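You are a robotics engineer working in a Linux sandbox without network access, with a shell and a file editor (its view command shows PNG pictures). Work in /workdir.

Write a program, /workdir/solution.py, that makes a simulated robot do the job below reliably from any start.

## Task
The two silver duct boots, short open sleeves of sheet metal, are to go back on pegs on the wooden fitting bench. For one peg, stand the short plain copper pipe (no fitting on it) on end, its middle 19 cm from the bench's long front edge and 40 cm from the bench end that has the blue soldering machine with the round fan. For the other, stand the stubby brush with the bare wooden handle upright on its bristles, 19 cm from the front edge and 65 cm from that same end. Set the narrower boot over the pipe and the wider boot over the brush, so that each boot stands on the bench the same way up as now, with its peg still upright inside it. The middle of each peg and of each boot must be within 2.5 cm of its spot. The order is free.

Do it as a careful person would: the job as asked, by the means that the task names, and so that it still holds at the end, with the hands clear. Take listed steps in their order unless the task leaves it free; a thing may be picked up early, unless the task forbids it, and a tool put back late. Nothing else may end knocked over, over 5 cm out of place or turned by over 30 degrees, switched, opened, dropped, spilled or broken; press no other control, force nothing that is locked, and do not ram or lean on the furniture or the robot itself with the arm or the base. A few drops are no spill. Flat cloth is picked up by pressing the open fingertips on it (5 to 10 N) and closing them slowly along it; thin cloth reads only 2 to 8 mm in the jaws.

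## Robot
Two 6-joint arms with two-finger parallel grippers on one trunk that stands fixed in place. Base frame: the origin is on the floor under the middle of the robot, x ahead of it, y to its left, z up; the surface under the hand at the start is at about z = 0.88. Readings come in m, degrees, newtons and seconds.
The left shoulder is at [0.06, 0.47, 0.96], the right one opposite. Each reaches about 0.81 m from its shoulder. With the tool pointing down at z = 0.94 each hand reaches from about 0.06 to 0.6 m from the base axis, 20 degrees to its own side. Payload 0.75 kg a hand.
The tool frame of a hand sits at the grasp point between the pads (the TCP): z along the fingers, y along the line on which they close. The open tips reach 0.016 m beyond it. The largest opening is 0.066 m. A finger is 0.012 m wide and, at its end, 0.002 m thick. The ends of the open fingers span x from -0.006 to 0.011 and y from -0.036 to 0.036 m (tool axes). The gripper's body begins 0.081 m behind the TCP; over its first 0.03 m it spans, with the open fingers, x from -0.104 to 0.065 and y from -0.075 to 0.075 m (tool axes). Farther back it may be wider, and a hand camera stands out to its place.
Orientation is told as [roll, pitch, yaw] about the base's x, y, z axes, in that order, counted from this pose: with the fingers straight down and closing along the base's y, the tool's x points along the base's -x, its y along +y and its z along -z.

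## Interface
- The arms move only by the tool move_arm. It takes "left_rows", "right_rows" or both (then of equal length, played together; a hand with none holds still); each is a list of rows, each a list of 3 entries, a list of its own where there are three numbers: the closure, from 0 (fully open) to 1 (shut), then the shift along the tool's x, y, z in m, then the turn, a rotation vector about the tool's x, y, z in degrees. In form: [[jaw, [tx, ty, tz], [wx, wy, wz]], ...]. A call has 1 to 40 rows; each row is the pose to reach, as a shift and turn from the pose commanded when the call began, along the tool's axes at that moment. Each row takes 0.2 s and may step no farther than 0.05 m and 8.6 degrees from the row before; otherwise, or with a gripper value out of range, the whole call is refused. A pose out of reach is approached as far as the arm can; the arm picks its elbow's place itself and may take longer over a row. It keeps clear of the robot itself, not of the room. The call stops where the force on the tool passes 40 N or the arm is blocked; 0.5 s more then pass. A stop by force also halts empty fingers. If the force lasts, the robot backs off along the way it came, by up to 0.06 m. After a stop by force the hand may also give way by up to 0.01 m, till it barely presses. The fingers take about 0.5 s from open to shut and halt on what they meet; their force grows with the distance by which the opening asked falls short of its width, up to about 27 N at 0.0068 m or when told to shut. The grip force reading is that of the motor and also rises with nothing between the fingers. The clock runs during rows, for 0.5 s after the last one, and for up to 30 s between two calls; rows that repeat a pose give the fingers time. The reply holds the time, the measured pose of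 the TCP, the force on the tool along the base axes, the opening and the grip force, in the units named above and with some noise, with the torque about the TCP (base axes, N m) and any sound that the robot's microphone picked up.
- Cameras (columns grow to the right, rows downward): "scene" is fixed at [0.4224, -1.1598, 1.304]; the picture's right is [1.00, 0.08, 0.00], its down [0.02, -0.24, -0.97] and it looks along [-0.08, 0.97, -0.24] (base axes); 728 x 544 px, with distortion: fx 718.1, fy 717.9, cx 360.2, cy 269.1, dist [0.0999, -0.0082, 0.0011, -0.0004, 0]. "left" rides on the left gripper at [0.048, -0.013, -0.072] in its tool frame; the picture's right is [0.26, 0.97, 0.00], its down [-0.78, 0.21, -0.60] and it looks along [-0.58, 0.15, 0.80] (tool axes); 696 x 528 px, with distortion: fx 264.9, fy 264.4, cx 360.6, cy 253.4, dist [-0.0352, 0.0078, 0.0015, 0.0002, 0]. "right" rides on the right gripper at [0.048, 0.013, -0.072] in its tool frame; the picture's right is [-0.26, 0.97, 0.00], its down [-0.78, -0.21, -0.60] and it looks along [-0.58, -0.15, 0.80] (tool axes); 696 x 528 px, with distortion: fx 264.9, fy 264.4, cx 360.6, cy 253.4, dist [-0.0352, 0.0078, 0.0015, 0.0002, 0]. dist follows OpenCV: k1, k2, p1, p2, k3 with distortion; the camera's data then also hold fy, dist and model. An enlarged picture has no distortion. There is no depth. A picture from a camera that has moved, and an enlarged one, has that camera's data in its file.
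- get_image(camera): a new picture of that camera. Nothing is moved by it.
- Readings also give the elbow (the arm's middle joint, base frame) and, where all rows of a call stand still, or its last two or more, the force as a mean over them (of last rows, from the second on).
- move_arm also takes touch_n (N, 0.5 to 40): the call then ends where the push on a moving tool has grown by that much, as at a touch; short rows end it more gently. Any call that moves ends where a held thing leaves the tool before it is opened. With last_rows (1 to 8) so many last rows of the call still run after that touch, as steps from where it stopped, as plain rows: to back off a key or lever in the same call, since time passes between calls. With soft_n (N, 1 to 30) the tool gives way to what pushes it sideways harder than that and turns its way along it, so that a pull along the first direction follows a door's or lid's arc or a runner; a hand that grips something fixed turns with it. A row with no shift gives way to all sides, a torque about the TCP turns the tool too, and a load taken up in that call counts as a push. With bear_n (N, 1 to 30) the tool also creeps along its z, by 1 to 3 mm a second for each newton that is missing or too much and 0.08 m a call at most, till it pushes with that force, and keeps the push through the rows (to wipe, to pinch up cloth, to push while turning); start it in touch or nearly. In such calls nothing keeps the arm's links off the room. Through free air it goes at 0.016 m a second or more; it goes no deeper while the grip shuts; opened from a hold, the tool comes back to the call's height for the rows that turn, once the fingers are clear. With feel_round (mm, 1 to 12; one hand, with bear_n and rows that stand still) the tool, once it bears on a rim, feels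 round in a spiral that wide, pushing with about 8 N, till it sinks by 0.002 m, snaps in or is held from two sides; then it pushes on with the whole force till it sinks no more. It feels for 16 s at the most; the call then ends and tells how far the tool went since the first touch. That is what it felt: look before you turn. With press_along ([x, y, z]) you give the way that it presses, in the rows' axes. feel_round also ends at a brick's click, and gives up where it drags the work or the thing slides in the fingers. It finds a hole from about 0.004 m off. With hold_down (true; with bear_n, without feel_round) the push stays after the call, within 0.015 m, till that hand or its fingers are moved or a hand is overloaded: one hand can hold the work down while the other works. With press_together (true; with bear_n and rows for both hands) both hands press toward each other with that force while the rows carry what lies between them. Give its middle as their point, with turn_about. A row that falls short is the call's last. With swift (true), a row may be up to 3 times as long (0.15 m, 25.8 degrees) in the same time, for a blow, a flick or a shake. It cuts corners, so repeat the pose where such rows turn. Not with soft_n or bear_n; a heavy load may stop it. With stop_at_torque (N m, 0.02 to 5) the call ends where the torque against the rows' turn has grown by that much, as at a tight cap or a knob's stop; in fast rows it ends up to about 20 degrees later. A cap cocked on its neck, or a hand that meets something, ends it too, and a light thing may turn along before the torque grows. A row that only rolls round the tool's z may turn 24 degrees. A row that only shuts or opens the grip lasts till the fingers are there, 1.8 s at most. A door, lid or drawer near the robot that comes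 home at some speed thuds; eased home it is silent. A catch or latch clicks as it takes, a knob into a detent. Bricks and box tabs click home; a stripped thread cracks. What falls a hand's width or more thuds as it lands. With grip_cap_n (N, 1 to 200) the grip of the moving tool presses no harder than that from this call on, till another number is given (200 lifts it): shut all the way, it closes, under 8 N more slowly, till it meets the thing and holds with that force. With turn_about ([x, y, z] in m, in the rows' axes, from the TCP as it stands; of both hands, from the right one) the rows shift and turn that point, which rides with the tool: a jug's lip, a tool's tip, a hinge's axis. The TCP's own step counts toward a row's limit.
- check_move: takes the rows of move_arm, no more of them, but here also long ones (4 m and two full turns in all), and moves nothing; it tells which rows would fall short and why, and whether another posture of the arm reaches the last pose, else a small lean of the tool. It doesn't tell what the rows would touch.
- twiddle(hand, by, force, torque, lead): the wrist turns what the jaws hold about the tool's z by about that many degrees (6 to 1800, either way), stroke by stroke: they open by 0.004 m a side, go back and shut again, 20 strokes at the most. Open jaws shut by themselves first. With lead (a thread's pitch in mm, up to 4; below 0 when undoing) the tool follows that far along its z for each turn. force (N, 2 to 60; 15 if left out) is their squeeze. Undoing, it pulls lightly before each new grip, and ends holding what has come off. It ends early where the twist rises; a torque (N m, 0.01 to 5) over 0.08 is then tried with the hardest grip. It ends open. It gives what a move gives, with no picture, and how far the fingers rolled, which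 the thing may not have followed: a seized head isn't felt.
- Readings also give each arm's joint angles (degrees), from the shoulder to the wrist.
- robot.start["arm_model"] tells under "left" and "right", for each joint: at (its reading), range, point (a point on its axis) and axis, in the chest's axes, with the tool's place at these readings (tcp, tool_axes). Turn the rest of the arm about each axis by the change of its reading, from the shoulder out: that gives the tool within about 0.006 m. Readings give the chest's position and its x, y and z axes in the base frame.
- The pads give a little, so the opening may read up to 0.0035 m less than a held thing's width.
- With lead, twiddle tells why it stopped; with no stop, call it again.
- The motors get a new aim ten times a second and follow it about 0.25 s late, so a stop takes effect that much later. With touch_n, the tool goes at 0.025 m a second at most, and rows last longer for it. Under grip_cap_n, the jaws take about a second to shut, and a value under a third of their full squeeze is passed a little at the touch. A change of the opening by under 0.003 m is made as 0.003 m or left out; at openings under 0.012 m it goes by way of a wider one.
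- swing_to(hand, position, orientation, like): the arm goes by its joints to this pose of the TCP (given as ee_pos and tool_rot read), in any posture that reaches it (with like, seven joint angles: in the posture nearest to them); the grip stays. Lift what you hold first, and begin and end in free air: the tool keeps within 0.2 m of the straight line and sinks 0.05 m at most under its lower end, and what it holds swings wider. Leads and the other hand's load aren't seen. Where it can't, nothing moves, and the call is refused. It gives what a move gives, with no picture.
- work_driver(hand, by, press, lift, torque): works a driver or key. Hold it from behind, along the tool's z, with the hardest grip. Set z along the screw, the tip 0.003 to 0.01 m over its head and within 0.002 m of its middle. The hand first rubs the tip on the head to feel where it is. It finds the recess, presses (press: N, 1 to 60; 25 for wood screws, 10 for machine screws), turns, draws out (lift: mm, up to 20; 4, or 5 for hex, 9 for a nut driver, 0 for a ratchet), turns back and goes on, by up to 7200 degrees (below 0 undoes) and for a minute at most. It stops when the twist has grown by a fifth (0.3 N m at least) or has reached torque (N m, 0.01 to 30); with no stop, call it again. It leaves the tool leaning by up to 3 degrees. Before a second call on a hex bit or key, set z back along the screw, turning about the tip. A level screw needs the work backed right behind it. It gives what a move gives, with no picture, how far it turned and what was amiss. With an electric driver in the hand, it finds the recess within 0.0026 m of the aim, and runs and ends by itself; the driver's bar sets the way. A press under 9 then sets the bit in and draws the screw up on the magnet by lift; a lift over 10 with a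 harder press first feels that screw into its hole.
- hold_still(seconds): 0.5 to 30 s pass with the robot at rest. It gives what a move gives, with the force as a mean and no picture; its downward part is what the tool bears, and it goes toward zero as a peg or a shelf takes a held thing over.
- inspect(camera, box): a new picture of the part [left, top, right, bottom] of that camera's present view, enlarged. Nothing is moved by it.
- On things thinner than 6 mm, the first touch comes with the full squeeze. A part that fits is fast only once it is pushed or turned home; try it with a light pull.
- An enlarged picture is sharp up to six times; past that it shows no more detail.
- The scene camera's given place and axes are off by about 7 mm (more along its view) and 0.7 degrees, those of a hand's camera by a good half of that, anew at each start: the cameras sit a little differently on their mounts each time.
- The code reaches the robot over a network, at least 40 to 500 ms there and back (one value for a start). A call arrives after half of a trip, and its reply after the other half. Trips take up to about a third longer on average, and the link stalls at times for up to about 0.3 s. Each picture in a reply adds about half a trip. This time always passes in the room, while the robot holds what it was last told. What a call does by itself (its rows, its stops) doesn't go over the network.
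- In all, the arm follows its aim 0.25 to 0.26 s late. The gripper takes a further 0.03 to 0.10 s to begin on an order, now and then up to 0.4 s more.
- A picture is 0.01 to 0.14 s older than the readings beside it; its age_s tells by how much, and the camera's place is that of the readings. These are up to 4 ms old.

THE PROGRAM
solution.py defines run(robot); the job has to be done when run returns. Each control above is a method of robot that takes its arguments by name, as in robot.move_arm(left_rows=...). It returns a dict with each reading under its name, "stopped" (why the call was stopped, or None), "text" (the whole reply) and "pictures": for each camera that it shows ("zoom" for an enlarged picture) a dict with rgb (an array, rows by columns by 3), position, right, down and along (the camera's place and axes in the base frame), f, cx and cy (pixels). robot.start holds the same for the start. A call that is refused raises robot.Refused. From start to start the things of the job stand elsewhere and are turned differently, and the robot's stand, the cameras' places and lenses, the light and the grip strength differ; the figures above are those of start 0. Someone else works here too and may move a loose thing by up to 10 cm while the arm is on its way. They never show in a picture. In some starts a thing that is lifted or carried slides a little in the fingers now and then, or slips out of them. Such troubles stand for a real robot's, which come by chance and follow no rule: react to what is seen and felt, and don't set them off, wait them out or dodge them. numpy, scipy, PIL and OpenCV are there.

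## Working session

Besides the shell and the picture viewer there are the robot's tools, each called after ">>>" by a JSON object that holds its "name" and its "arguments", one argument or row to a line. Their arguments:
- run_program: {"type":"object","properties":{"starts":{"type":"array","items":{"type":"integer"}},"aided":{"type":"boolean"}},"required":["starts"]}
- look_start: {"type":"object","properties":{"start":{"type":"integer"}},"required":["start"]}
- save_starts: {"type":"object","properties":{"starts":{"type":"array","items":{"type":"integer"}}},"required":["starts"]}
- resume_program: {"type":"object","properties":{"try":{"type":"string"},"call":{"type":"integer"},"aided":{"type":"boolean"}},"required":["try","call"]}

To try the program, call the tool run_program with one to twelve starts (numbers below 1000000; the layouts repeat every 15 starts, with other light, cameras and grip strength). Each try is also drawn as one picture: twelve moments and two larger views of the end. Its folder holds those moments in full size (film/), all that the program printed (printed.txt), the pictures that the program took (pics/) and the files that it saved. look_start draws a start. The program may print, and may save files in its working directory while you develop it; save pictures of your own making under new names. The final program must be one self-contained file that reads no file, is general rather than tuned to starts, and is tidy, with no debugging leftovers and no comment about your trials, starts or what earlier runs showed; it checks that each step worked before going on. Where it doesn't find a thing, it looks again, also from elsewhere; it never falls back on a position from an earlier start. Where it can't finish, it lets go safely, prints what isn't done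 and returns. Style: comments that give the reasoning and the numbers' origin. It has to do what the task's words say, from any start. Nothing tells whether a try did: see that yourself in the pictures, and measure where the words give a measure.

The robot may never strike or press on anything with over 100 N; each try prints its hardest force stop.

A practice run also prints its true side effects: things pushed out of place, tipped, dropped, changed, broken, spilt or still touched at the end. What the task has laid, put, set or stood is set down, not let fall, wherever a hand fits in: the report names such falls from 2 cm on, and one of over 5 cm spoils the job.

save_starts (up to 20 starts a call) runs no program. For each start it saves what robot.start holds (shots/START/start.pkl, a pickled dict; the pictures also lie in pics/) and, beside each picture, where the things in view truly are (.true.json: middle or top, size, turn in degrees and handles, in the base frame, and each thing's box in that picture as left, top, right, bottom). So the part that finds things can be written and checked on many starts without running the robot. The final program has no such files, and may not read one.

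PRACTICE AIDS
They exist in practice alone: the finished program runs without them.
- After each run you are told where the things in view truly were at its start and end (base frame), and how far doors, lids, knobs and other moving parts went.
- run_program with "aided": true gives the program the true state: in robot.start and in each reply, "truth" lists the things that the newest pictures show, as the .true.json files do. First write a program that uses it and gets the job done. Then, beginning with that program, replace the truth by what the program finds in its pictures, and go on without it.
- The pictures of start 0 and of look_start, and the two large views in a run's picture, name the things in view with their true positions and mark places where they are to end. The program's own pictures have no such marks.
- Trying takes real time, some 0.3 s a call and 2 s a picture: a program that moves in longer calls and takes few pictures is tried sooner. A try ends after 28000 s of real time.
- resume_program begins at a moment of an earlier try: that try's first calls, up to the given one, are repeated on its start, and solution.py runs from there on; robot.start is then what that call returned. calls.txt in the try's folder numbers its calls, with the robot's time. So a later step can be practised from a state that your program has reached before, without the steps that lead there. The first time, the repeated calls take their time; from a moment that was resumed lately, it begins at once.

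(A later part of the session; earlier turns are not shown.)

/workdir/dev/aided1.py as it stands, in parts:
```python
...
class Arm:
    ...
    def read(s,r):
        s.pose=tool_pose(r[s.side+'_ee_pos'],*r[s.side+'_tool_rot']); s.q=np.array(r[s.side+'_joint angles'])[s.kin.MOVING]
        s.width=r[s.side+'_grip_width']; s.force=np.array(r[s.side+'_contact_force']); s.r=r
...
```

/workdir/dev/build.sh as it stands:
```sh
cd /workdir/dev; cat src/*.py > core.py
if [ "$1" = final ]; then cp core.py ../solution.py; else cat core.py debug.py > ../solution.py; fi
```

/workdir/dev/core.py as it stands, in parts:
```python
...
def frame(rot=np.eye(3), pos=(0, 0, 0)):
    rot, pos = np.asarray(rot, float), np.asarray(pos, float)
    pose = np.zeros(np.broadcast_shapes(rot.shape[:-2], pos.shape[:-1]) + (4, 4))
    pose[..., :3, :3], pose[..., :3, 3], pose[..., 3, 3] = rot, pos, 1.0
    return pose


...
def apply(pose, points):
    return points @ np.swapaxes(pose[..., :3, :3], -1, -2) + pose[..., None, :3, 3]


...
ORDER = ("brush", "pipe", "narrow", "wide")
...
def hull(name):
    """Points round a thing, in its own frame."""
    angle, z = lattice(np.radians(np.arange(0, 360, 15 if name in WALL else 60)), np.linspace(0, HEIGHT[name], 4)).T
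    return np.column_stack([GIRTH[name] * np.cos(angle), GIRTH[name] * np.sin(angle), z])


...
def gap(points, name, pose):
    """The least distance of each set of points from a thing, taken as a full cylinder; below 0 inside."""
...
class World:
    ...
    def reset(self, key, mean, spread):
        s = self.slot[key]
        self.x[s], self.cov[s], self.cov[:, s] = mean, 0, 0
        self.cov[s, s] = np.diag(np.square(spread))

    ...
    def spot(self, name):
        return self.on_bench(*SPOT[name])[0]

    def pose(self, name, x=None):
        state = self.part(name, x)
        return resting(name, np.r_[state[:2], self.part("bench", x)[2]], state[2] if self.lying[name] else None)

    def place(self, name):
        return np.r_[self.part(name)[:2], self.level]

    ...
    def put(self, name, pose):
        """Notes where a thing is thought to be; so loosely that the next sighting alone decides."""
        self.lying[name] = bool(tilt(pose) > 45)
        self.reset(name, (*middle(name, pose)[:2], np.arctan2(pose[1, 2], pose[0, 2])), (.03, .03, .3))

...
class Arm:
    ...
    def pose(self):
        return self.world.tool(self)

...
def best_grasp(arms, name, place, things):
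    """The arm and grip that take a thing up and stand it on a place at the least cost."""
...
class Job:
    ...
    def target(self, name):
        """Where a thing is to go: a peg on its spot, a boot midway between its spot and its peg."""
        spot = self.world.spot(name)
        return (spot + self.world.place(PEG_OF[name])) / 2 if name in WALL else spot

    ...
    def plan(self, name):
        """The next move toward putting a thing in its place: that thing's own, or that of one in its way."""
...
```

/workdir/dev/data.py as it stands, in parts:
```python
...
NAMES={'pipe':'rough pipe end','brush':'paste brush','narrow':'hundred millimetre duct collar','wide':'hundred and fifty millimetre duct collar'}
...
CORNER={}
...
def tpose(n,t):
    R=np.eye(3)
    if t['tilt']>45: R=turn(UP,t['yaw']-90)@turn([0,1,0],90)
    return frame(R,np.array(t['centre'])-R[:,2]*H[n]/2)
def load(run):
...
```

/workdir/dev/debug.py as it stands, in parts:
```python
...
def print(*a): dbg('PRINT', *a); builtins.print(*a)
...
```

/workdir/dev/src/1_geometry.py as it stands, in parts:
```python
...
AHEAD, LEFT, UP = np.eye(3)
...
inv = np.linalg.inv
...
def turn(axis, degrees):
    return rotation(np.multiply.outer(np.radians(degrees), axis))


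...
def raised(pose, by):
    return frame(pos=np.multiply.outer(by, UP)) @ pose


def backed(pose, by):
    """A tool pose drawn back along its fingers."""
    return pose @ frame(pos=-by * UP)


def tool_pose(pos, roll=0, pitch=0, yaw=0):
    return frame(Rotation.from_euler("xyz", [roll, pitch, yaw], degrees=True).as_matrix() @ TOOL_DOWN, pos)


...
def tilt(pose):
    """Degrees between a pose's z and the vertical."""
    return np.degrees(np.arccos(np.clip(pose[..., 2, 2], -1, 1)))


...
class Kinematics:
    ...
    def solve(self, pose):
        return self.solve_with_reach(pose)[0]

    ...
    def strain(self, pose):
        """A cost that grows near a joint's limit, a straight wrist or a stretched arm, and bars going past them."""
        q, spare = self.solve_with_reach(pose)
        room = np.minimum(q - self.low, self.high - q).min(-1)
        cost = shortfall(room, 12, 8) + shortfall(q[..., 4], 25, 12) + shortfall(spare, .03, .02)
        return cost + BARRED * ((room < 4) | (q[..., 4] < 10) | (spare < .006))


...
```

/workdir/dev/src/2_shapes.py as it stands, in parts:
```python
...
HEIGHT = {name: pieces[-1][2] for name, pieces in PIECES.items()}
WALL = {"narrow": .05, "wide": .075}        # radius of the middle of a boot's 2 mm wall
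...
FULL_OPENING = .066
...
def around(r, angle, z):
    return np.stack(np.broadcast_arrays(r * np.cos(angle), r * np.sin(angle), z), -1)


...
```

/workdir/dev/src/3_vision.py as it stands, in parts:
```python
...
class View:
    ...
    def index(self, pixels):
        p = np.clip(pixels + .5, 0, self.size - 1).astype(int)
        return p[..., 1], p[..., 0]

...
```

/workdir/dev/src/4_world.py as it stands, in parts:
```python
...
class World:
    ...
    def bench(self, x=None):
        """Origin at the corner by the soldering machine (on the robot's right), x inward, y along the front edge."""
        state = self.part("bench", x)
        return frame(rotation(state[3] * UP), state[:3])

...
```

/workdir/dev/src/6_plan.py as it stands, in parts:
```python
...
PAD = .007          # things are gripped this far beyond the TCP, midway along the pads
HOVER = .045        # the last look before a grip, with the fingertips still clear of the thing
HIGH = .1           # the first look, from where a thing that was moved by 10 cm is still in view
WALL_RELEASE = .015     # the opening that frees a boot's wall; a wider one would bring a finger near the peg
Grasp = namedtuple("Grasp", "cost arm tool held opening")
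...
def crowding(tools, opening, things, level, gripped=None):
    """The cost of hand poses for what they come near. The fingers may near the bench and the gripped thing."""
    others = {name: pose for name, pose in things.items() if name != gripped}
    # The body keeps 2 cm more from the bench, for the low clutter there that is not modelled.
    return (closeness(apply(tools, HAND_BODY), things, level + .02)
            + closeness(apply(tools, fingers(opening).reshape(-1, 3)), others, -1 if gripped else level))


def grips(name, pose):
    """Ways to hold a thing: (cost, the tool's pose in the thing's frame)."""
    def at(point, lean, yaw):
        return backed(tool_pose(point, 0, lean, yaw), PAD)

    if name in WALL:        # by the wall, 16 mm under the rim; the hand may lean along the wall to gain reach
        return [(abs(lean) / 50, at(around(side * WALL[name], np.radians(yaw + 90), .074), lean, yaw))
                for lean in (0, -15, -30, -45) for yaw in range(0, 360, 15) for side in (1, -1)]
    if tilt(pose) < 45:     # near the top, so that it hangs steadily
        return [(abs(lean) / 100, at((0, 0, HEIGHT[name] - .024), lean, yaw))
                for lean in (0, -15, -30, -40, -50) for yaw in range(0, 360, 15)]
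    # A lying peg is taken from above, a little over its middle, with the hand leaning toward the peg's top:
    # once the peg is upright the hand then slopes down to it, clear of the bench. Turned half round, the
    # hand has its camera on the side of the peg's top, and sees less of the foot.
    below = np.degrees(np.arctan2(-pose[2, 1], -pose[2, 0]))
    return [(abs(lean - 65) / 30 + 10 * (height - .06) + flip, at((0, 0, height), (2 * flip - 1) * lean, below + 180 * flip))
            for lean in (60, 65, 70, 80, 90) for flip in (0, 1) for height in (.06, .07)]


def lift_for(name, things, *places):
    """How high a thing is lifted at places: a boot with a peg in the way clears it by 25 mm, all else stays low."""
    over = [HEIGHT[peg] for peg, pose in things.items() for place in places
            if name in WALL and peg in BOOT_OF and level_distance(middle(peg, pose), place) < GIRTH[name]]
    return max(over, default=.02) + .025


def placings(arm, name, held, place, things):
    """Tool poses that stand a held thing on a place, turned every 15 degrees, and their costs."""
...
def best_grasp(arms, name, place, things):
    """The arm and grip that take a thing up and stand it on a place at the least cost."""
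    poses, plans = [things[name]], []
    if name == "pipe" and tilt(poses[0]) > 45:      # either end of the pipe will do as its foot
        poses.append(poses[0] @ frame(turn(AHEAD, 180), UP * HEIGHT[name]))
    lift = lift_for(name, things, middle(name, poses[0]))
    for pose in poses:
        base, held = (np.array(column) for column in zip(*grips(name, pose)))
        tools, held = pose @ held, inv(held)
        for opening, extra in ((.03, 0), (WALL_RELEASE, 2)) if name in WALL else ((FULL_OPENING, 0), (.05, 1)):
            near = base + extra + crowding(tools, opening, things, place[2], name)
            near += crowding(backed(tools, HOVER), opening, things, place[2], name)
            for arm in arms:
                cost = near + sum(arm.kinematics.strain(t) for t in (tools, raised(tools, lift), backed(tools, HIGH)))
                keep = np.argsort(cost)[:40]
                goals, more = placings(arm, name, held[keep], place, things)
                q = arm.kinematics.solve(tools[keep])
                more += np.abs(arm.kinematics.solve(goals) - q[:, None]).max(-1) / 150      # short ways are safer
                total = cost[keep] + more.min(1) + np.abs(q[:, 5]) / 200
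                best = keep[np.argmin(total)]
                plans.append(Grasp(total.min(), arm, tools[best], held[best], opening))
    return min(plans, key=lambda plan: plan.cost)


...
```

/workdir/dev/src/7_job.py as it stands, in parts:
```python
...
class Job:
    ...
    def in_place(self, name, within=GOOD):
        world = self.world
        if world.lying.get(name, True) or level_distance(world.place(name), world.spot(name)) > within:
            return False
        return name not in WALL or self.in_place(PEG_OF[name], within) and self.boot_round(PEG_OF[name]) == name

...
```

```bash
cd /workdir/dev; cat > offline.py <<'E'
import pickle,time,json,glob
from core import *
np.set_printoptions(suppress=True,linewidth=200,precision=1)
from data import CORNER,NAMES,tpose
class R: pass
def setup(s):
    r=R(); r.start=pickle.load(open(f'/workdir/shots/{s}/start.pkl','rb'))
    j=Job(r); w=j.world; w.reset('bench',(*CORNER[s],0),(.01,)*4)
    for f in glob.glob(f'/workdir/shots/{s}/pics/*.true.json'):
        d=json.load(open(f)); d=d if isinstance(d,list) else d.get('things',d)
        for t in d:
            for n,full in NAMES.items():
                if t['name']==full: w.put(n,tpose(n,t))
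    w.bare=lambda p,r: np.ones(len(p),bool)
    return j,w
E
cat > t.py <<'E'
from offline import *
j,w=setup(9)
print({n:w.place(n)*1000 for n in ORDER},w.spot('wide')*1000)
for n in ('brush','pipe','narrow'): w.put(n,frame(pos=w.spot(n)))
print(j.plan('wide')[2].cost if 0 else '', best_grasp(j.arms,'wide',j.target('wide'),w.things).cost)
print(gap(apply(frame(pos=w.spot('wide')),hull('wide')),'narrow',w.pose('narrow')))
E
python t.py
```

```text
{'brush': array([ 357., -174.,  880.]), 'pipe': array([ 405., -230.,  880.]), 'narrow': array([ 420., -332.,  880.]), 'wide': array([389., 219., 880.])} [440.  20. 880.]
 102.06600501076358
0.11399999999999999
```

```bash
cd /workdir/dev; cat > t.py <<'E'
from offline import *
j,w=setup(9)
for n in ('brush','pipe','narrow'): w.put(n,frame(pos=w.spot(n)))
arm=j.arms[1]; print(arm.kinematics.low,arm.kinematics.high)
for lean in (0,-15,-30,-45):
    out=[]
    for yaw in range(-120,31,15):
      for side in (1,-1):
        g=backed(tool_pose(around(side*.075,np.radians(yaw+90),.074),0,lean,yaw),PAD)
        pick=w.pose('wide')@g
        tools,c=placings(arm,'wide',inv(g),w.spot('wide'),w.things)
        out.append((round(c.min(),1),round(float(sum(arm.kinematics.strain(t) for t in (pick,raised(pick,.045),backed(pick,HIGH)))),1)))
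    print(lean,out[::5])
E
python t.py
```

```text
[-175. -104.    2. -175. -105. -175.] [175.  70. 178. 175. 126. 175.]
0 [(np.float64(101.6), 0.0), (np.float64(101.6), 0.0), (np.float64(101.6), 0.0), (np.float64(101.6), 0.0), (np.float64(101.6), 0.0)]
-15 [(np.float64(0.1), 0.0), (np.float64(0.1), 0.0), (np.float64(0.1), 0.0), (np.float64(0.1), 0.0), (np.float64(0.1), 0.0)]
-30 [(np.float64(0.0), 0.0), (np.float64(0.0), 0.0), (np.float64(0.0), 0.0), (np.float64(0.0), 0.0), (np.float64(0.0), 0.0)]
-45 [(np.float64(0.2), 0.0), (np.float64(0.2), 0.0), (np.float64(0.2), 0.0), (np.float64(0.2), 0.0), (np.float64(0.2), 0.0)]
```

```bash
cd /workdir/dev; python - <<'E'
s=open('src/6_plan.py').read()
a=s.index('def grips'); b=s.index('def lift_for')
s=s[:a]+'''def grips(name, pose):
    """Kinds of grip on a thing: a cost, and the tool's poses in the thing's frame, from every side that is open."""
    def at(point, lean, yaws):
        return turn(UP, yaws), backed(tool_pose(point, 0, lean), PAD)

    everywhere = np.arange(0, 360, 15)
    if name in WALL:        # by the wall, 16 mm under the rim; the hand may lean along the wall to gain reach
        kinds = [(-lean / 50, *at((0, side * WALL[name], .074), lean, everywhere))
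                 for lean in (0, -15, -30, -45) for side in (1, -1)]
    elif tilt(pose) < 45:   # near the top, so that it hangs steadily
        kinds = [(-lean / 100, *at((0, 0, HEIGHT[name] - .024), lean, everywhere)) for lean in (0, -15, -30, -40, -50)]
    else:
        # A lying peg is taken from above, a little over its middle, with the hand leaning toward the peg's top:
        # once the peg is upright the hand then slopes down to it, clear of the bench. Turned half round, the
        # hand has its camera on the side of the peg's top, and sees less of the foot.
        down = np.degrees(np.arctan2(-pose[2, 1], -pose[2, 0]))
        kinds = [(abs(lean - 65) / 30 + 10 * (height - .06) + half,
                  *at((0, 0, height), lean if half else -lean, [down + 180 * half]))
                 for lean in (60, 65, 70, 80, 90) for half in (0, 1) for height in (.06, .07)]
    return np.array([cost for cost, _, _ in kinds]), np.array([frame(spins) @ tool for _, spins, tool in kinds])


'''+s[b:]
a=s.index('    for pose in poses:'); b=s.index('    return min(plans')
s=s[:a]+'''    for pose in poses:
        base, ways = grips(name, pose)
        tools, held = pose @ ways, inv(ways)
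        placed = {arm: placings(arm, name, held[:, 0], place, things) for arm in arms}      # the same from any side
        for opening, extra in ((.03, 0), (WALL_RELEASE, 2)) if name in WALL else ((FULL_OPENING, 0), (.05, 1)):
            near = base[:, None] + extra + sum(crowding(t, opening, things, place[2], name)
                                               for t in (tools, backed(tools, HOVER)))
            for arm, (goals, at_goal) in placed.items():
                q = arm.kinematics.solve(tools)
                way = np.abs(arm.kinematics.solve(goals)[:, None] - q[:, :, None]).max(-1) / 150    # short ways are safer
                cost = near + (at_goal[:, None] + way).min(-1) + np.abs(q[..., 5]) / 200
                cost += sum(arm.kinematics.strain(t) for t in (tools, raised(tools, lift), backed(tools, HIGH)))
                best = np.unravel_index(np.argmin(cost), cost.shape)
                plans.append(Grasp(cost[best], arm, tools[best], held[best], opening))
'''+s[b:]
open('src/6_plan.py','w').write(s)
E
sh build.sh; cat > t.py <<'E'
from offline import *
for s in range(15):
    j,w=setup(s); line=f'{s}:'; t0=time.time()
    for k in range(8):
        todo=[n for n in ORDER if not j.in_place(n)]
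        if not todo: break
        try: n,p,g=j.plan(todo[0])
        except Trouble as e: line+=str(e); break
        line+=f" {n}{'*' if n!=todo[0] else ''} {g.arm.side[0]} {g.cost:.1f} l{180-tilt(g.tool):.0f} o{g.opening*1000:.0f} |"
        w.put(n,frame(pos=p))
    print(line,round(time.time()-t0,1))
E
python t.py
```

```text
0: brush l 0.6 l30 o66 | pipe r 2.2 l25 o66 | narrow r 2.2 l0 o30 | wide l 0.4 l0 o30 | 0.3
1: brush l 0.3 l15 o66 | pipe r 0.9 l25 o66 | narrow r 2.3 l0 o30 | wide l 0.3 l0 o30 | 0.3
2: brush l 0.5 l15 o66 | pipe r 0.9 l25 o66 | narrow r 2.4 l0 o30 | wide l 0.3 l0 o30 | 0.2
3: brush r 1.0 l40 o66 | pipe r 1.4 l30 o66 | narrow r 2.3 l0 o30 | wide l 0.4 l0 o30 | 0.3
4: brush l 0.4 l15 o66 | pipe r 0.9 l25 o66 | narrow r 2.3 l0 o30 | wide l 0.3 l0 o30 | 0.2
5: brush r 1.0 l40 o66 | pipe r 1.3 l25 o66 | narrow r 2.4 l0 o30 | wide l 0.4 l0 o30 | 0.3
6: brush l 0.4 l15 o66 | pipe r 1.9 l20 o66 | narrow r 2.4 l0 o30 | wide l 0.2 l0 o30 | 0.2
7: brush l 0.3 l15 o66 | pipe r 0.9 l25 o66 | narrow r 2.3 l0 o30 | wide l 0.5 l0 o30 | 0.3
8: brush l 0.5 l15 o66 | pipe r 2.5 l25 o66 | narrow r 2.4 l15 o30 | wide l 0.2 l0 o30 | 0.3
9: brush r 0.7 l30 o66 | narrow* r 0.1 l0 o30 | pipe r 1.3 l25 o66 | narrow r 2.3 l0 o30 | wide l 0.8 l15 o30 | 0.9
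10: brush l 0.3 l15 o66 | pipe r 0.9 l25 o66 | narrow r 2.3 l0 o30 | wide l 0.2 l0 o30 | 0.2
11: brush l 0.6 l40 o66 | pipe r 2.5 l20 o66 | narrow r 2.4 l0 o30 | wide l 0.4 l0 o30 | 0.2
12: brush l 0.6 l15 o66 | pipe r 0.9 l25 o66 | narrow r 2.3 l0 o30 | wide l 0.2 l0 o30 | 0.2
13: brush l 0.4 l30 o66 | pipe r 1.8 l30 o66 | narrow r 2.3 l0 o30 | wide l 0.4 l0 o30 | 0.2
14: brush l 0.3 l15 o66 | pipe r 2.2 l30 o66 | narrow r 2.2 l0 o30 | wide l 0.3 l0 o30 | 0.2
```

>>> {"name": "run_program", "arguments": {
  "starts": [1],
  "aided": true
}}

```text
start 1: the program crashed; ended at 461 s after 260 calls; force stops 0; side effects: paste brush tipped; picture: runs/006_start1/film.png
truly, at the start (base frame, m): rough pipe end middle [0.355, -0.18, 0.893], turned 90.0 degrees; fitting bench top [0.33, 0.7, 0.88], turned 90.0 degrees; paste brush middle [0.29, -0.058, 0.922], turned -100.0 degrees; hundred millimetre duct collar middle [0.336, -0.368, 0.925], turned -64.0 degrees; hundred and fifty millimetre duct collar middle [0.309, 0.31, 0.925], turned 174.0 degrees; lugged cable middle [0.555, 0.138, 0.891], turned -90.0 degrees; lugged cable middle [0.6, 0.138, 0.891], turned -90.0 degrees; cable tray middle [0.6, 0.21, 0.89], turned -90.0 degrees; sleeved cable middle [0.555, 0.282, 0.891], turned -90.0 degrees; lugged cable middle [0.645, 0.138, 0.891], turned -90.0 degrees; sleeved cable middle [0.6, 0.282, 0.891], turned -90.0 degrees
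truly, at the end (base frame, m): rough pipe end middle [0.393, -0.184, 0.935], turned 60.0 degrees; fitting bench top [0.33, 0.7, 0.88], turned 90.0 degrees; paste brush middle [0.392, 0.122, 0.896], turned 10.0 degrees; hundred millimetre duct collar middle [0.385, -0.181, 0.925], turned -37.0 degrees; hundred and fifty millimetre duct collar middle [0.317, 0.308, 0.925], turned 83.0 degrees; forty millimetre plastic elbow middle [0.35, 0.48, 0.902], turned 90.0 degrees; sleeved cable middle [0.555, 0.282, 0.891], turned -90.0 degrees; lugged cable middle [0.555, 0.138, 0.891], turned -90.0 degrees; sleeved cable middle [0.6, 0.282, 0.891], turned -90.0 degrees; cable tray middle [0.6, 0.21, 0.89], turned -90.0 degrees; solder reel middle [0.6, -0.46, 0.9], turned 90.0 degrees; lugged cable middle [0.6, 0.138, 0.891], turned -90.0 degrees; sleeved cable middle [0.645, 0.282, 0.891], turned -90.0 degrees
could not make out the wider boot from close by
could not make out the wider boot from close by
the brush is not where it was
could not make out the wider boot from close by
the brush is not where it was
the brush is not where it was
could not make out the wider boot from close by
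the brush is not where it was
the brush is not where it was
Traceback (most recent call last):
  File "solution.py", line 1195, in run
    try: _run(spy)
         ~~~~^^^^^
  File "solution.py", line 1145, in run
    job.work()
    ~~~~~~~~^^
  File "solution.py", line 1139, in work
    self.move(*self.plan(todo[0]))
               ~~~~~~~~~^^^^^^^^^
  File "solution.py", line 1172, in g
    r = f(*a, **k)
  File "solution.py", line 1021, in plan
    raise Trouble(f"found no safe way to move {WORDS[name]}")
<run_path>.Trouble: found no safe way to move the brush
```

```bash
cd /workdir; wc -l dev/src/*.py; head -150 runs/006_start1/out.txt | cut -c1-210
```

```text
  162 dev/src/1_geometry.py
  139 dev/src/2_shapes.py
  225 dev/src/3_vision.py
  191 dev/src/4_world.py
  112 dev/src/5_arm.py
   97 dev/src/6_plan.py
  222 dev/src/7_job.py
 1148 total
   0.0 #0 STEP survey
   0.0 #0 STEP park
   4.9 #1    mv l 21 [ 300.  422. 1158.] err [-0.5  2.3 -1.7] 1.3 F [12. -3.  8.] w 0.066
   7.8 #2    mv r 11 [ 300. -400. 1138.] err [-0.2  0.1 -2. ] 0.8 F [11.  5. 11.] w 0.066
   7.8 #3       fit wide n=1200 m-0.01 q0.21 s0.46 t0.65 tilt2 [ 404. -695.  938.]
   7.8 #3       fit narrow n=1200 m0.43 q0.63 s0.99 t0.95 tilt1 [ 340. -363.  920.]
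   7.8 #3       fit pipe n=1152 m0.12 q0.67 s0.17 t0.10 tilt0 [ 439. -298.  931.]
   7.8 #3       fit pipe n=1200 m0.38 q0.59 s0.99 t0.77 tilt89 [ 361. -182.  902.]
   7.8 #3       fit brush n=1200 m0.07 q0.51 s0.14 t0.30 tilt2 [ 441. -299.  913.]
   7.8 #3       fit brush n=1200 m0.10 q0.37 s0.61 t0.48 tilt95 [ 408. -189.  898.]
   7.8 #3  look r edges [0, 1] bench [ -12.2 -571.7  878.9  -21.7] | narrow [ 338.9 -371. ] e[ 2.9 -3.  -1.1] t0/0 | pipeL [ 361.4 -182.3] e[ 6.4 -2.3 -0.6] t90/90 |
  13.5 #4    mv r 9 [ 429. -301. 1138.] err [-0.6 -1.  -1.5] 0.3 F [-18.  -9. -15.] w 0.066
  13.5 #5       fit narrow n=1 m0.41 q0.75 s0.57 t0.90 tilt1 [ 335. -370.  919.]
  13.5 #5       fit wide n=1200 m0.03 q0.26 s0.35 t0.53 tilt1 [ 310. -374.  917.]
  13.5 #5       fit brush n=1200 m0.05 q0.46 s0.11 t0.30 tilt2 [ 566. -198.  918.]
  13.5 #5       fit brush n=1200 m0.14 q0.70 s0.12 t0.30 tilt94 [ 366. -186.  890.]
  13.5 #5  look r edges [0, 2] bench [-661.3 -565.9  878.3  -10.3] | narrow [ 336.5 -372.6] e[ 0.5 -4.6 -1.7] t0/0 |
  18.8 #6    mv r 10 [ 291. -176. 1136.] err [ 0.9  3.7 -3.8] 0.5 F [12. 15. 11.] w 0.066
  18.8 #7       fit pipe n=1 m0.44 q0.64 s0.99 t0.55 tilt89 [ 356. -182.  896.]
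  18.8 #7       fit narrow n=1 m0.34 q0.61 s0.69 t0.91 tilt1 [ 338. -374.  920.]
  18.8 #7       fit wide n=1200 m-0.00 q0.24 s0.47 t0.47 tilt3 [ 361. -390.  927.]
  18.8 #7       fit brush n=1200 m0.25 q0.46 s0.99 t0.72 tilt0 [296. -57. 913.]
  18.8 #7       fit brush n=1200 m0.09 q0.41 s0.62 t0.32 tilt94 [ 357. -180.  891.]
  18.8 #7  look r edges [1, 3] bench [ 197.6 -580.4  877.9  -16.4] | brush [295.2 -58.7] e[ 5.2 -0.7 -1.6] t0/0 | narrow [ 337.6 -371.9] e[ 1.6 -3.9 -2.1] t0/0 | pipeL [ 359.6 -182.8] e[ 4.6 -2.8 -1.6] t90/90 |
  18.8 #7 STEP park
  24.5 #8    mv r 13 [ 298. -423. 1159.] err [-2.  -2.5  1.4] 0.8 F [11.  3. 10.] w 0.066
  28.9 #9    mv l 18 [ 289.   99. 1137.] err [-1.3 -0.9 -3. ] 0.9 F [-11.  20. -16.] w 0.066
  28.9 #10       fit brush n=1 m0.21 q0.41 s0.99 t0.93 tilt1 [295. -68. 915.]
  28.9 #10       fit pipe n=1 m0.41 q0.64 s0.99 t0.64 tilt88 [ 363. -208.  859.]
  28.9 #10       fit wide n=1200 m0.35 q0.59 s0.83 t0.93 tilt1 [318. 314. 923.]
  28.9 #10  look l edges [2, 3] bench [ 197.5 -583.6  876.6  -11.1] | brush [293.9 -60.1] e[ 3.9 -2.1 -2.9] t0/0 | pipeL [ 357.6 -184.1] e[ 2.6 -4.1 -2.9] t90/90 | wide [316.7 315.2] e[ 7.7  5.2 -3.4] t0/0 |
  32.7 #11    mv l 8 [ 408.  197. 1129.] err [ 0.3 -2.9 -9.8] 1.1 F [ 16. -15.  12.] w 0.066
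  32.7 #12       fit wide n=1 m0.33 q0.67 s0.49 t0.90 tilt1 [313. 316. 923.]
  32.7 #12  look l edges [2, 3] bench [ 198.  -584.8  876.6   -6.5] | wide [312.6 314.2] e[ 3.6  4.2 -3.4] t0/0 |
  32.7 #12 PLAN brush -> brush [392.  64. 877.] cost 0.3 left open 0.066 q [67. 37. 59. -2. 70.  7.] lean 15
  37.5 #13    mv l 16 [ 279.  -35. 1043.] err [0.7 1.3 1.6] 0.5 F [-7. 17. -5.] w 0.066
  37.5 #14       fit brush n=1 m0.26 q0.46 s0.99 t0.83 tilt0 [293. -67. 919.]
  37.5 #14       fit pipe n=1 m0.36 q0.59 s0.91 t0.61 tilt89 [ 366. -197.  881.]
  37.5 #14       fit narrow n=1 m0.22 q0.52 s0.49 t0.87 tilt1 [ 334. -370.  929.]
  37.5 #14  look l edges [3, 3] bench [ 199.1 -586.3  876.2   -1.9] | brush [290.6 -61.1] e[ 0.6 -3.1 -3.3] t0/0 | narrow [ 335.9 -372.8] e[-0.1 -4.8 -3.8] t0/0 | pipeL [ 355.2 -183.3] e[ 0.2 -3.3 -3.3] t90/90 
  40.3 #15    mv l 4 [284. -49. 986.] err [ 0.1  0.  -1.4] 0.5 F [ 2. -2.  6.] w 0.066
  40.3 #16       fit brush n=1 m0.26 q0.46 s0.99 t0.74 tilt0 [291. -62. 919.]
  40.3 #16       fit pipe n=1 m0.35 q0.59 s0.79 t0.67 tilt88 [ 360. -190.  885.]
  40.3 #16       fit narrow n=1 m0.20 q0.49 s0.50 t0.91 tilt1 [ 333. -367.  926.]
  40.3 #16  look l edges [3, 3] bench [ 199.1 -586.2  875.8   -0.9] | brush [290.3 -60.9] e[ 0.3 -2.9 -3.7] t0/0 | narrow [ 335.8 -372.4] e[-0.2 -4.4 -4.2] t0/0 | pipeL [ 354.9 -182.8] e[-0.1 -2.8 -3.7] t90/90 
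  42.5 #17    jaw 0.066 0.066
  44.1 #18    mv l 4 [287. -57. 954.] err [-0.9 -1.  -4.1] 0.4 F [ 2. -5.  6.] w 0.066
  45.7 #19    mv l 4 [289. -60. 941.] err [-0.8 -0.3 -2.6] 0.5 F [ 1. -4.  7.] w 0.066
  46.9 #20    mv l 2 [290. -59. 941.] err [ 0.1 -0.1 -2.5] 0.2 F [  5. -13.   4.] w 0.066
  48.1 #21    mv l 2 [289. -59. 940.] err [-0.2  0.1 -3.6] 0.3 F [  7. -16.   3.] w 0.066
  49.6 #22    jaw 0 0.0219
  49.6 #22 STEP set_down
  51.5 #23    mv l 5 [288. -59. 977.] err [-1.  -0.2 -7.9] 0.5 F [-2.  5. -8.] w 0.0219
  51.5 #24       fit brush n=1 m0.24 q0.50 s0.66 t0.56 tilt2 [290. -60. 959.]
  51.5 #24       fit brush n=1 m0.26 q0.52 s0.70 t0.57 tilt3 [291. -61. 959.]
  51.5 #24  look l edges [3, 3] bench [ 199.1 -586.2  875.8   -0.9] | HELD brush e[ 0.2 -2.8 -2.5] t2/2 tilt 1.6
  54.9 #25    mv l 9 [389.  62. 979.] err [-0.7 -1.2 -3.7] 0.6 F [ 15. -20.   3.] w 0.0219
  56.2 #26    mv l 2 [390.  63. 982.] err [ 0.7 -0.1 -0.6] 0.3 F [ 13. -19.   1.] w 0.0219
  56.2 #27       fit brush n=1 m0.25 q0.51 s0.63 t0.78 tilt1 [392.  64. 962.]
  56.2 #27       fit brush n=1 m0.24 q0.50 s0.64 t0.78 tilt2 [393.  64. 962.]
  56.2 #27  look l edges [3, 3] bench [ 199.1 -586.2  875.8   -0.9] | HELD brush e[ 1.3 -0.9 -1.6] t1/1 tilt 0.6
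  58.6 #28    mv l 4 [391.  65. 961.] err [1.  1.6 7.9] 0.9 F [ 3. -5.  5.] w 0.0219
  59.8 #29    mv l 2 [392.  62. 956.] err [ 1.8 -1.4  2.8] 0.4 F [-12.  16.  -4.] w 0.0219
  61.0 #30    mv l 2 [390.  63. 953.] err [ 0.3 -0.7 -0.4] 0.3 F [ 4. -5.  4.] w 0.0219
  61.0 #31       fit brush n=1 m0.20 q0.45 s0.66 t0.67 tilt2 [393.  63. 933.]
  61.0 #31       fit brush n=1 m0.20 q0.45 s0.66 t0.67 tilt2 [393.  63. 933.]
  61.0 #31  look l edges [3, 3] bench [ 199.1 -586.2  875.8   -0.9] | HELD brush e[ 2.  -0.8 -1.9] t2/1 tilt 1.9
  61.0 #31 STEP touch_down
  63.4 #32    mv l 4 [389.  64. 941.] err [-0.2 -0.  -3.2] 0.7 F [ 14. -17.   4.] w 0.0219
  64.6 #33    mv l 2 [389.  63. 941.] err [ 0.3 -0.4  2.9] 0.5 F [ 11. -15.   5.] w 0.0219
  65.7 #34    mv l 2 [390.  63. 941.] err [ 1.  -0.5  3.2] 0.7 F [-0. -0.  5.] w 0.0219
  65.7 #34 STEP let_go
  67.5 #35    jaw 0.066 0.0655
  69.9 #36    mv l 8 [378.  68. 982.] err [ 0.  -0.7 -7. ] 0.7 F [ 2. -1. -8.] w 0.0655
  71.4 #37    mv l 4 [ 377.   68. 1025.] err [-0.7  0.3 -0.5] 0.0 F [ 1. -1. -8.] w 0.0655
  73.8 #38    mv l 8 [ 352.   65. 1104.] err [-2.4  1.4 10.4] 1.5 F [-12.  22. -14.] w 0.0655
  73.8 #39       fit brush n=1 m0.23 q0.43 s0.99 t0.73 tilt0 [394.  66. 914.]
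  73.8 #39       fit wide n=1 m0.29 q0.61 s0.49 t0.88 tilt0 [307. 313. 922.]
  73.8 #39  look l edges [3, 3] bench [ 199.2 -586.3  875.7   -0.5] | brush [393.   64.6] e[ 2.  -0.4 -3.8] t0/0 | wide [308.3 312.5] e[-0.7  2.5 -4.3] t0/0 |
  73.8 #39 PLAN pipe -> pipe [ 389. -186.  876.] cost 0.9 right open 0.066 q [36. 32. 79. 14. 90. 33.] lean 25
  73.8 #39 STEP park
  79.8 #40    mv l 20 [ 299.  420. 1153.] err [-0.8  0.6 -2.9] 1.0 F [13. -3.  7.] w 0.0655
  83.9 #41    mv r 17 [ 415. -184.  988.] err [-0.4 -1.1  1.4] 0.6 F [-20. -14.  -7.] w 0.066
  83.9 #42       fit pipe n=1 m0.54 q0.75 s0.99 t0.88 tilt89 [ 356. -185.  892.]
  83.9 #42       fit narrow n=1 m0.31 q0.62 s0.55 t0.86 tilt2 [ 333. -376.  916.]
  83.9 #42  look r edges [3, 3] bench [ 199.2 -586.5  876.2   -0.3] | narrow [ 335.4 -372.3] e[-0.6 -4.3 -3.8] t0/0 | pipeL [ 355.  -182.9] e[ 0.  -2.9 -3.3] t90/90 |
  86.5 #43    mv r 4 [ 390. -182.  931.] err [-2.   0.9 -6. ] 1.1 F [20. 13. -0.] w 0.066
  87.6 #44    mv r 2 [ 390. -182.  935.] err [-2.1  1.3 -1.4] 0.4 F [17. 12. -1.] w 0.066
  87.6 #45       fit pipe n=1 m0.58 q0.79 s0.98 t0.90 tilt90 [ 356. -184.  891.]
  87.6 #45  look r edges [3, 3] bench [ 199.5 -586.4  876.2    0.1] | pipeL [ 355.2 -182.8] e[ 0.2 -2.8 -3.3] t90/90 |
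  89.6 #46    jaw 0.066 0.066
  91.1 #47    mv r 4 [ 380. -184.  909.] err [ 0.1 -1.4 -1.1] 0.4 F [20. 13. -1.] w 0.066
  92.7 #48    mv r 4 [ 373. -183.  895.] err [ 0.1 -0.4 -1. ] 0.2 F [18. 11. -1.] w 0.066
  94.0 #49    jaw 0 0.0271
  94.0 #49 STEP set_down
  95.5 #50    mv r 4 [ 372. -183.  925.] err [-0.5  0.1 -1.7] 0.1 F [ -1.  -1. -10.] w 0.0271
  95.5 #51       fit pipe n=1 m0.46 q0.73 s0.74 t0.93 tilt90 [ 356. -184.  920.]
  95.5 #51       fit pipe n=1 m0.46 q0.73 s0.74 t0.93 tilt90 [ 356. -184.  920.]
  95.5 #51  look r edges [3, 3] bench [ 199.5 -586.4  876.2    0.1] | HELD pipe e[ 1.7 -3.6 -3.5] t90/90 tilt 90.2
 102.5 #52    mv r 27 [ 385. -184.  998.] err [-0.5 -1.2  6. ] 0.6 F [1. 3. 5.] w 0.0271
 103.7 #53    mv r 2 [ 385. -183.  991.] err [-1.1 -0.9 -0.8] 0.4 F [-4. -7.  2.] w 0.0271
 103.7 #54       fit pipe n=1 m0.37 q0.64 s0.72 t0.88 tilt1 [ 388. -188.  974.]
 103.7 #54       fit pipe n=1 m0.38 q0.65 s0.72 t0.88 tilt1 [ 388. -188.  974.]
 103.7 #54       fit narrow n=1 m0.16 q0.41 s0.56 t0.92 tilt0 [ 331. -371.  923.]
 103.7 #54  look r edges [3, 3] bench [ 197.4 -584.7  876.3   -2. ] | narrow [ 333.6 -371.6] e[-2.4 -3.6 -3.7] t0/0 | HELD pipe e[-2.9 -2.2 -0.9] t1/0 tilt 0.6
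 106.3 #55    mv r 4 [ 386. -182.  962.] err [ 0.5 -0.  -0.6] 0.3 F [1. 4. 4.] w 0.0271
 106.3 #56       fit pipe n=1 m0.37 q0.64 s0.71 t0.88 tilt1 [ 391. -186.  944.]
 106.3 #56       fit pipe n=1 m0.38 q0.66 s0.68 t0.89 tilt0 [ 391. -186.  941.]
 106.3 #56       fit narrow n=1 m0.22 q0.50 s0.57 t0.86 tilt0 [ 333. -371.  921.]
 106.3 #56  look r edges [3, 3] bench [ 197.3 -584.6  876.3   -2.1] | narrow [ 333.5 -371.6] e[-2.5 -3.6 -3.7] t0/0 | HELD pipe e[-2.1 -2.5 -1.5] t1/0 tilt 1.0
 106.3 #56 STEP touch_down
 108.9 #57    mv r 4 [ 385. -183.  953.] err [ 0.1 -1.3  0.4] 0.2 F [2. 3. 5.] w 0.0271
 110.1 #58    mv r 2 [ 385. -182.  951.] err [ 0.3 -0.   0.7] 0.6 F [ -6. -14.   5.] w 0.0271
 111.2 #59    mv r 2 [ 385. -182.  951.] err [0.9 0.2 2.6] 0.5 F [-5. -7.  6.] w 0.0271
 112.4 #60    mv r 2 [ 386. -182.  951.] err [1.1 0.4 2.8] 0.6 F [-1.  3. 12.] w 0.0271
 112.4 #60 STEP let_go
 114.6 #61    jaw 0.066 0.066
 116.8 #62    mv r 7 [ 350. -160.  965.] err [-0.4  0.9 -8.7] 0.7 F [ 1. -2. -9.] w 0.066
 118.5 #63    mv r 5 [ 348. -158. 1027.] err [-1.2  1.3  0.5] 0.6 F [ 1. -0. -8.] w 0.066
 123.5 #64    mv r 21 [ 389. -187. 1096.] err [ 0.  -0.9 -0.1] 0.7 F [ -0.   0. -10.] w 0.066
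 123.5 #65       fit pipe n=1 m0.36 q0.57 s0.99 t0.69 tilt1 [ 390. -187.  942.]
 123.5 #65       fit narrow n=1 m0.41 q0.62 s0.99 t0.95 tilt1 [ 334. -376.  917.]
 123.5 #65       fit brush n=1 m0.17 q0.43 s0.58 t0.88 tilt0 [391.  70. 908.]
 123.5 #65  look r edges [3, 4] bench [ 196.7 -584.2  876.1   -3. ] | brush [391.   63.5] e[ 0.  -1.5 -3.4] t0/0 | narrow [ 333.2 -371.6] e[-2.8 -3.6 -3.9] t0/0 | pipe [ 391.3 -186.1] e[-1.7 -2.1 -3.9] t0/0 |
 123.5 #65 PLAN narrow -> narrow [ 390. -185.  876.] cost 2.0 right open 0.03 q [ 30. -20. 132.   0.  53.  -0.] lean 15
 127.6 #66    mv r 10 [ 284. -343. 1057.] err [-0.4 -1.4  3.1] 1.3 F [9. 6. 7.] w 0.066
 127.6 #67       fit narrow n=1 m0.45 q0.67 s0.95 t0.95 tilt1 [ 337. -372.  919.]
 127.6 #67  look r edges [3, 5] bench [ 197.6 -583.7  876.3   -2.8] | narrow [ 334.1 -371. ] e[-1.9 -3.  -3.7] t0/0 |
 130.0 #68    mv r 4 [ 298. -337. 1004.] err [ 0.7 -2.2  3. ] 1.1 F [ 1. -1.  7.] w 0.066
 130.0 #69       fit narrow n=1 m0.40 q0.62 s0.88 t0.94 tilt1 [ 336. -371.  920.]
 130.0 #69  look r edges [3, 5] bench [ 198.1 -583.8  876.3   -2.5] | narrow [ 334.6 -370.8] e[-1.4 -2.8 -3.7] t0/0 |
 132.2 #70    jaw 0.03 0.03
 133.9 #71    mv r 5 [ 304. -331.  971.] err [-0.3 -1.2 -0.7] 0.4 F [ 1. -0.  8.] w 0.03
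 135.5 #72    mv r 4 [ 308. -328.  955.] err [-0.3  0.7 -2.1] 0.4 F [ 2. -1.  8.] w 0.03
 136.7 #73    mv r 2 [ 307. -329.  954.] err [-1.  -0.5 -2.8] 0.7 F [ 8.  5. -2.] w 0.03
 137.8 #74    mv r 2 [ 308. -328.  957.] err [ 0.4  0.5 -0.2] 0.3 F [ 1.  2. -7.] w 0.03
 139.2 #75    jaw 0 0.003
 139.2 #75 STEP set_down
 142.5 #76    mv r 13 [ 309. -329. 1092.] err [-0.4 -0.9 -0.4] 0.5 F [ -8.  -5. -11.] w 0.003
 142.5 #77       fit narrow n=1 m0.10 q0.39 s0.48 t0.59 tilt4 [ 327. -376. 1056.]
 142.5 #77       fit narrow n=1 m0.22 q0.51 s0.53 t0.69 tilt0 [ 322. -374. 1055.]
 142.5 #77       fit pipe n=1 m0.53 q0.82 s0.74 t0.96 tilt1 [ 395. -182.  925.]
 142.5 #77       fit brush n=1 m0.19 q0.39 s0.99 t0.93 tilt0 [392.  69. 916.]
 142.5 #77  look r edges [3, 5] bench [ 198.  -583.4  876.2   -2.9] | brush [391.9  64.7] e[ 0.9 -0.3 -3.3] t0/0 | pipe [ 392.6 -185.3] e[-0.4 -1.3 -3.8] t0/0 | HELD narrow e[-0.  -2.8 -4.5] t1/1 tilt 0.6
 147.0 #78    mv r 12 [ 343. -159. 1091.] err [-0.2  1.6 -1.8] 0.6 F [-12. -11. -12.] w 0.003
 148.2 #79    mv r 2 [ 343. -159. 1089.] err [ 0.2  2.4 -3.1] 0.5 F [10. 11.  8.] w 0.003
 149.3 #80    mv r 2 [ 344. -160. 1089.] err [ 1.3  0.8 -3.6] 0.6 F [10. 11.  3.] w 0.003
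 150.5 #81    mv r 2 [ 343. -161. 1092.] err [ 0.2 -0.1 -0.6] 0.2 F [12. 11.  5.] w 0.003
 150.5 #82       fit narrow n=1 m0.24 q0.53 s0.55 t0.85 tilt0 [ 385. -183. 1055.]
 150.5 #82       fit narrow n=1 m0.22 q0.51 s0.53 t0.85 tilt0 [ 385. -183. 1056.]
```

```bash
cd /workdir; sed -n '150,400p' runs/006_start1/out.txt | grep -v '   mv' | cut -c1-190 | sed -e 's/edges.*\] |\(.*\)/XX\0/' | sed -e 's/XXedges \[[^]]*\] bench \[[^]]*\]//' | sed -n '8,100p'
```

```text
 156.5 #86       fit pipe n=1 m0.30 q0.65 s0.46 t0.91 tilt1 [ 390. -188.  931.]
 156.5 #86  look r  | pipe [ 392.  -185.7] e[-1.  -1.7 -2.8] t0/0 | HELD narrow e[-0.2 -1.  -2.3] t0/2 tilt 0.5
 158.8 #87 STEP touch_down
 163.6 #91 STEP let_go
 165.3 #92    jaw 0.015 0.015
 173.8 #96       fit narrow n=1 m0.41 q0.62 s0.95 t0.95 tilt0 [ 385. -183.  917.]
 173.8 #96       fit pipe n=1 m0.43 q0.64 s0.99 t0.86 tilt2 [ 389. -185.  950.]
 173.8 #96       fit brush n=1 m0.17 q0.43 s0.51 t0.66 tilt2 [392.  69. 915.]
 173.8 #96  look r  | brush [391.7  64.8] e[ 0.7 -0.2 -2.3] t0/0 | narrow [ 384.8 -182.4] e[-0.2 -1.4 -2.8] t0/0 | pipe [ 391.9 -186. ] e[-1.1
 173.8 #96 PLAN wide -> wide [391.  66. 877.] cost 0.3 left open 0.03 q [ 17. -11. 122.   0.  69.   2.] lean 0
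 173.8 #96 STEP park
 180.5 #99       fit wide n=1 m0.28 q0.56 s0.61 t0.90 tilt1 [309. 309. 923.]
 180.5 #99  look l  | wide [309.4 310.8] e[ 0.4  0.8 -2.7] t0/0 |
 185.2 #103  look l  |
 185.2 #103 PRINT could not make out the wider boot from close by
 190.9 #107       fit wide n=1200 m0.31 q0.58 s0.66 t0.91 tilt0 [309. 310. 921.]
 190.9 #107  look l  | wide [309.3 310.2] e[ 0.3  0.2 -2.8] t0/0 |
 190.9 #107 PLAN wide -> wide [392.  65. 877.] cost 0.3 left open 0.03 q [ 18. -11. 122.   0.  69.   3.] lean 0
 193.6 #109       fit wide n=1 m0.28 q0.56 s0.60 t0.90 tilt0 [309. 309. 923.]
 193.6 #109  look l  | wide [309.2 309.7] e[ 0.2 -0.3 -2.8] t0/0 |
 195.9 #111  look l  |
 195.9 #111 PRINT could not make out the wider boot from close by
 201.5 #115       fit wide n=1200 m0.28 q0.55 s0.67 t0.91 tilt0 [309. 310. 922.]
 201.5 #115  look l  | wide [309.3 310. ] e[ 0.3  0.  -2.8] t0/0 |
 201.5 #115 PLAN wide -> wide [392.  65. 877.] cost 0.3 left open 0.03 q [ 18. -11. 122.   0.  69.   3.] lean 0
 204.2 #117       fit wide n=1 m0.26 q0.53 s0.61 t0.90 tilt0 [310. 309. 922.]
 204.2 #117  look l  | wide [309.4 309.6] e[ 0.4 -0.4 -2.8] t0/0 |
 206.7 #119       fit wide n=1 m0.18 q0.48 s0.43 t0.86 tilt0 [309. 309. 923.]
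 206.7 #119  look l  | wide [309.4 309.4] e[ 0.4 -0.6 -2.8] t0/0 |
 208.8 #120    jaw 0.03 0.0304
 213.4 #123    jaw 0 0.0032
 213.4 #123 STEP set_down
 216.5 #125       fit wide n=1 m0.10 q0.44 s0.28 t0.82 tilt8 [ 314.  306. 1032.]
 216.5 #125       fit wide n=1 m0.22 q0.63 s0.30 t0.82 tilt2 [ 328.  310. 1033.]
 216.5 #125  look l  | HELD wide e[ 0.5 -0.8  0.1] t2/1 tilt 1.8
 222.3 #128       fit wide n=1 m0.21 q0.59 s0.30 t0.77 tilt0 [ 391.   64. 1028.]
 222.3 #128       fit wide n=1 m0.21 q0.59 s0.30 t0.82 tilt0 [ 390.   63. 1028.]
 222.3 #128       fit brush n=1 m0.14 q0.44 s0.99 t0.30 tilt1 [393.  62. 914.]
 222.3 #128       fit brush n=1200 m0.13 q0.43 s0.99 t0.34 tilt1 [392.  63. 916.]
 222.3 #128       fit brush n=1200 m0.08 q0.58 s0.09 t0.30 tilt94 [512. -63. 904.]
 222.3 #128  look l  | HELD wide e[-0.2 -1.3 -1.8] t0/1 tilt 0.5
 222.3 #128 PRINT the brush is not where it was
 222.3 #128 STEP set_down
 225.8 #130       fit wide n=1 m0.20 q0.57 s0.30 t0.82 tilt0 [ 390.   64. 1043.]
 225.8 #130       fit wide n=1 m0.20 q0.57 s0.30 t0.82 tilt0 [ 390.   64. 1043.]
 225.8 #130       fit brush n=1200 m0.19 q0.40 s0.99 t0.53 tilt2 [392.  64. 913.]
 225.8 #130       fit brush n=1200 m0.03 q0.40 s0.09 t0.30 tilt94 [559. 299. 893.]
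 225.8 #130  look l  | HELD wide e[-0.7 -2.2 -1.3] t0/1 tilt 0.0
 232.6 #133       fit wide n=1 m0.26 q0.69 s0.30 t0.82 tilt0 [313. 309. 968.]
 232.6 #133       fit wide n=1 m0.27 q0.69 s0.30 t0.77 tilt0 [313. 309. 968.]
 232.6 #133       fit brush n=890 m0.09 q0.62 s0.08 t0.30 tilt0 [238. 355. 919.]
 232.6 #133       fit brush n=1200 m-0.05 q0.13 s0.51 t0.57 tilt93 [254. 339. 895.]
 232.6 #133  look l  | HELD wide e[-0.7 -1.7 -0.2] t0/1 tilt 0.0
 236.0 #135       fit wide n=1 m0.25 q0.66 s0.30 t0.82 tilt1 [313. 307. 939.]
 236.0 #135       fit wide n=1 m0.25 q0.65 s0.30 t0.82 tilt1 [313. 307. 939.]
 236.0 #135       fit brush n=562 m0.06 q0.52 s0.08 t0.30 tilt0 [247. 362. 920.]
 236.0 #135       fit brush n=1200 m0.03 q0.36 s0.20 t0.30 tilt96 [302. 463. 894.]
 236.0 #135  look l  | HELD wide e[-0.2 -1.6 -1. ] t1/1 tilt 0.6
 236.0 #135 STEP touch_down
 241.6 #138 STEP let_go
 243.8 #139    jaw 0.015 0.0151
 251.8 #143       fit wide n=1 m0.31 q0.65 s0.48 t0.88 tilt0 [312. 313. 922.]
 251.8 #143       fit brush n=1200 m0.23 q0.44 s0.99 t0.73 tilt0 [394.  65. 915.]
 251.8 #143       fit brush n=1200 m0.13 q0.33 s0.99 t0.63 tilt94 [560. 157. 881.]
 251.8 #143  look l  | brush [392.3  65.1] e[ 1.3  0.1 -2.3] t0/0 | wide [312.6 313.7] e[-1.4  2.7 -2.8] t0/0 |
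 251.8 #143 PLAN wide -> wide [392.  66. 877.] cost 0.3 left open 0.03 q [ 17. -10. 121.   0.  69.   2.] lean 0
 258.4 #145       fit wide n=1 m0.27 q0.54 s0.62 t0.90 tilt1 [314. 310. 922.]
 258.4 #145  look l  | wide [313.7 311. ] e[-0.3 -0.  -2.9] t0/0 |
 260.8 #147  look l  |
 260.8 #147 PRINT could not make out the wider boot from close by
 266.5 #151       fit wide n=1200 m0.29 q0.55 s0.67 t0.91 tilt0 [314. 311. 922.]
 266.5 #151  look l  | wide [313.8 310.7] e[-0.2 -0.3 -2.9] t0/0 |
 266.5 #151 PLAN wide -> wide [392.  65. 877.] cost 0.3 left open 0.03 q [ 18. -10. 121.   0.  69.   3.] lean 0
 269.2 #153       fit wide n=1 m0.25 q0.52 s0.61 t0.90 tilt0 [314. 310. 922.]
 269.2 #153  look l  | wide [313.9 310.5] e[-0.1 -0.5 -2.9] t0/0 |
 271.7 #155       fit wide n=1 m0.17 q0.45 s0.48 t0.86 tilt1 [315. 310. 921.]
 271.7 #155  look l  | wide [314.2 310.4] e[ 0.2 -0.6 -3. ] t0/0 |
 273.8 #156    jaw 0.03 0.0298
 278.5 #159    jaw 0 0.0032
 278.5 #159 STEP set_down
 281.4 #161       fit wide n=1 m0.05 q0.40 s0.27 t0.43 tilt8 [ 309.  311. 1033.]
 281.4 #161       fit wide n=1 m0.20 q0.58 s0.30 t0.82 tilt3 [ 302.  321. 1033.]
 281.4 #161  look l  | HELD wide e[ 2.   0.6 -1.5] t3/2 tilt 2.9
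 289.4 #166       fit wide n=1 m0.21 q0.59 s0.30 t0.77 tilt2 [ 391.   62. 1029.]
 289.4 #166       fit wide n=1 m0.23 q0.63 s0.30 t0.77 tilt2 [ 390.   62. 1029.]
 289.4 #166       fit brush n=1 m0.14 q0.37 s0.99 t0.48 tilt1 [392.  64. 916.]
 289.4 #166       fit brush n=1200 m0.12 q0.38 s0.99 t0.41 tilt1 [392.  64. 915.]
 289.4 #166       fit brush n=1200 m-0.00 q0.00 s0.00 t0.30 tilt94 [590. 156. 893.]
 289.4 #166  look l  | HELD wide e[ 0.  -0.8 -2.9] t2/1 tilt 1.8
 289.4 #166 PRINT the brush is not where it was
 289.4 #166 STEP set_down
 292.8 #168       fit wide n=1 m0.19 q0.56 s0.30 t0.77 tilt2 [ 390.   62. 1047.]
 292.8 #168       fit wide n=1 m0.21 q0.58 s0.30 t0.77 tilt2 [ 390.   62. 1047.]
```

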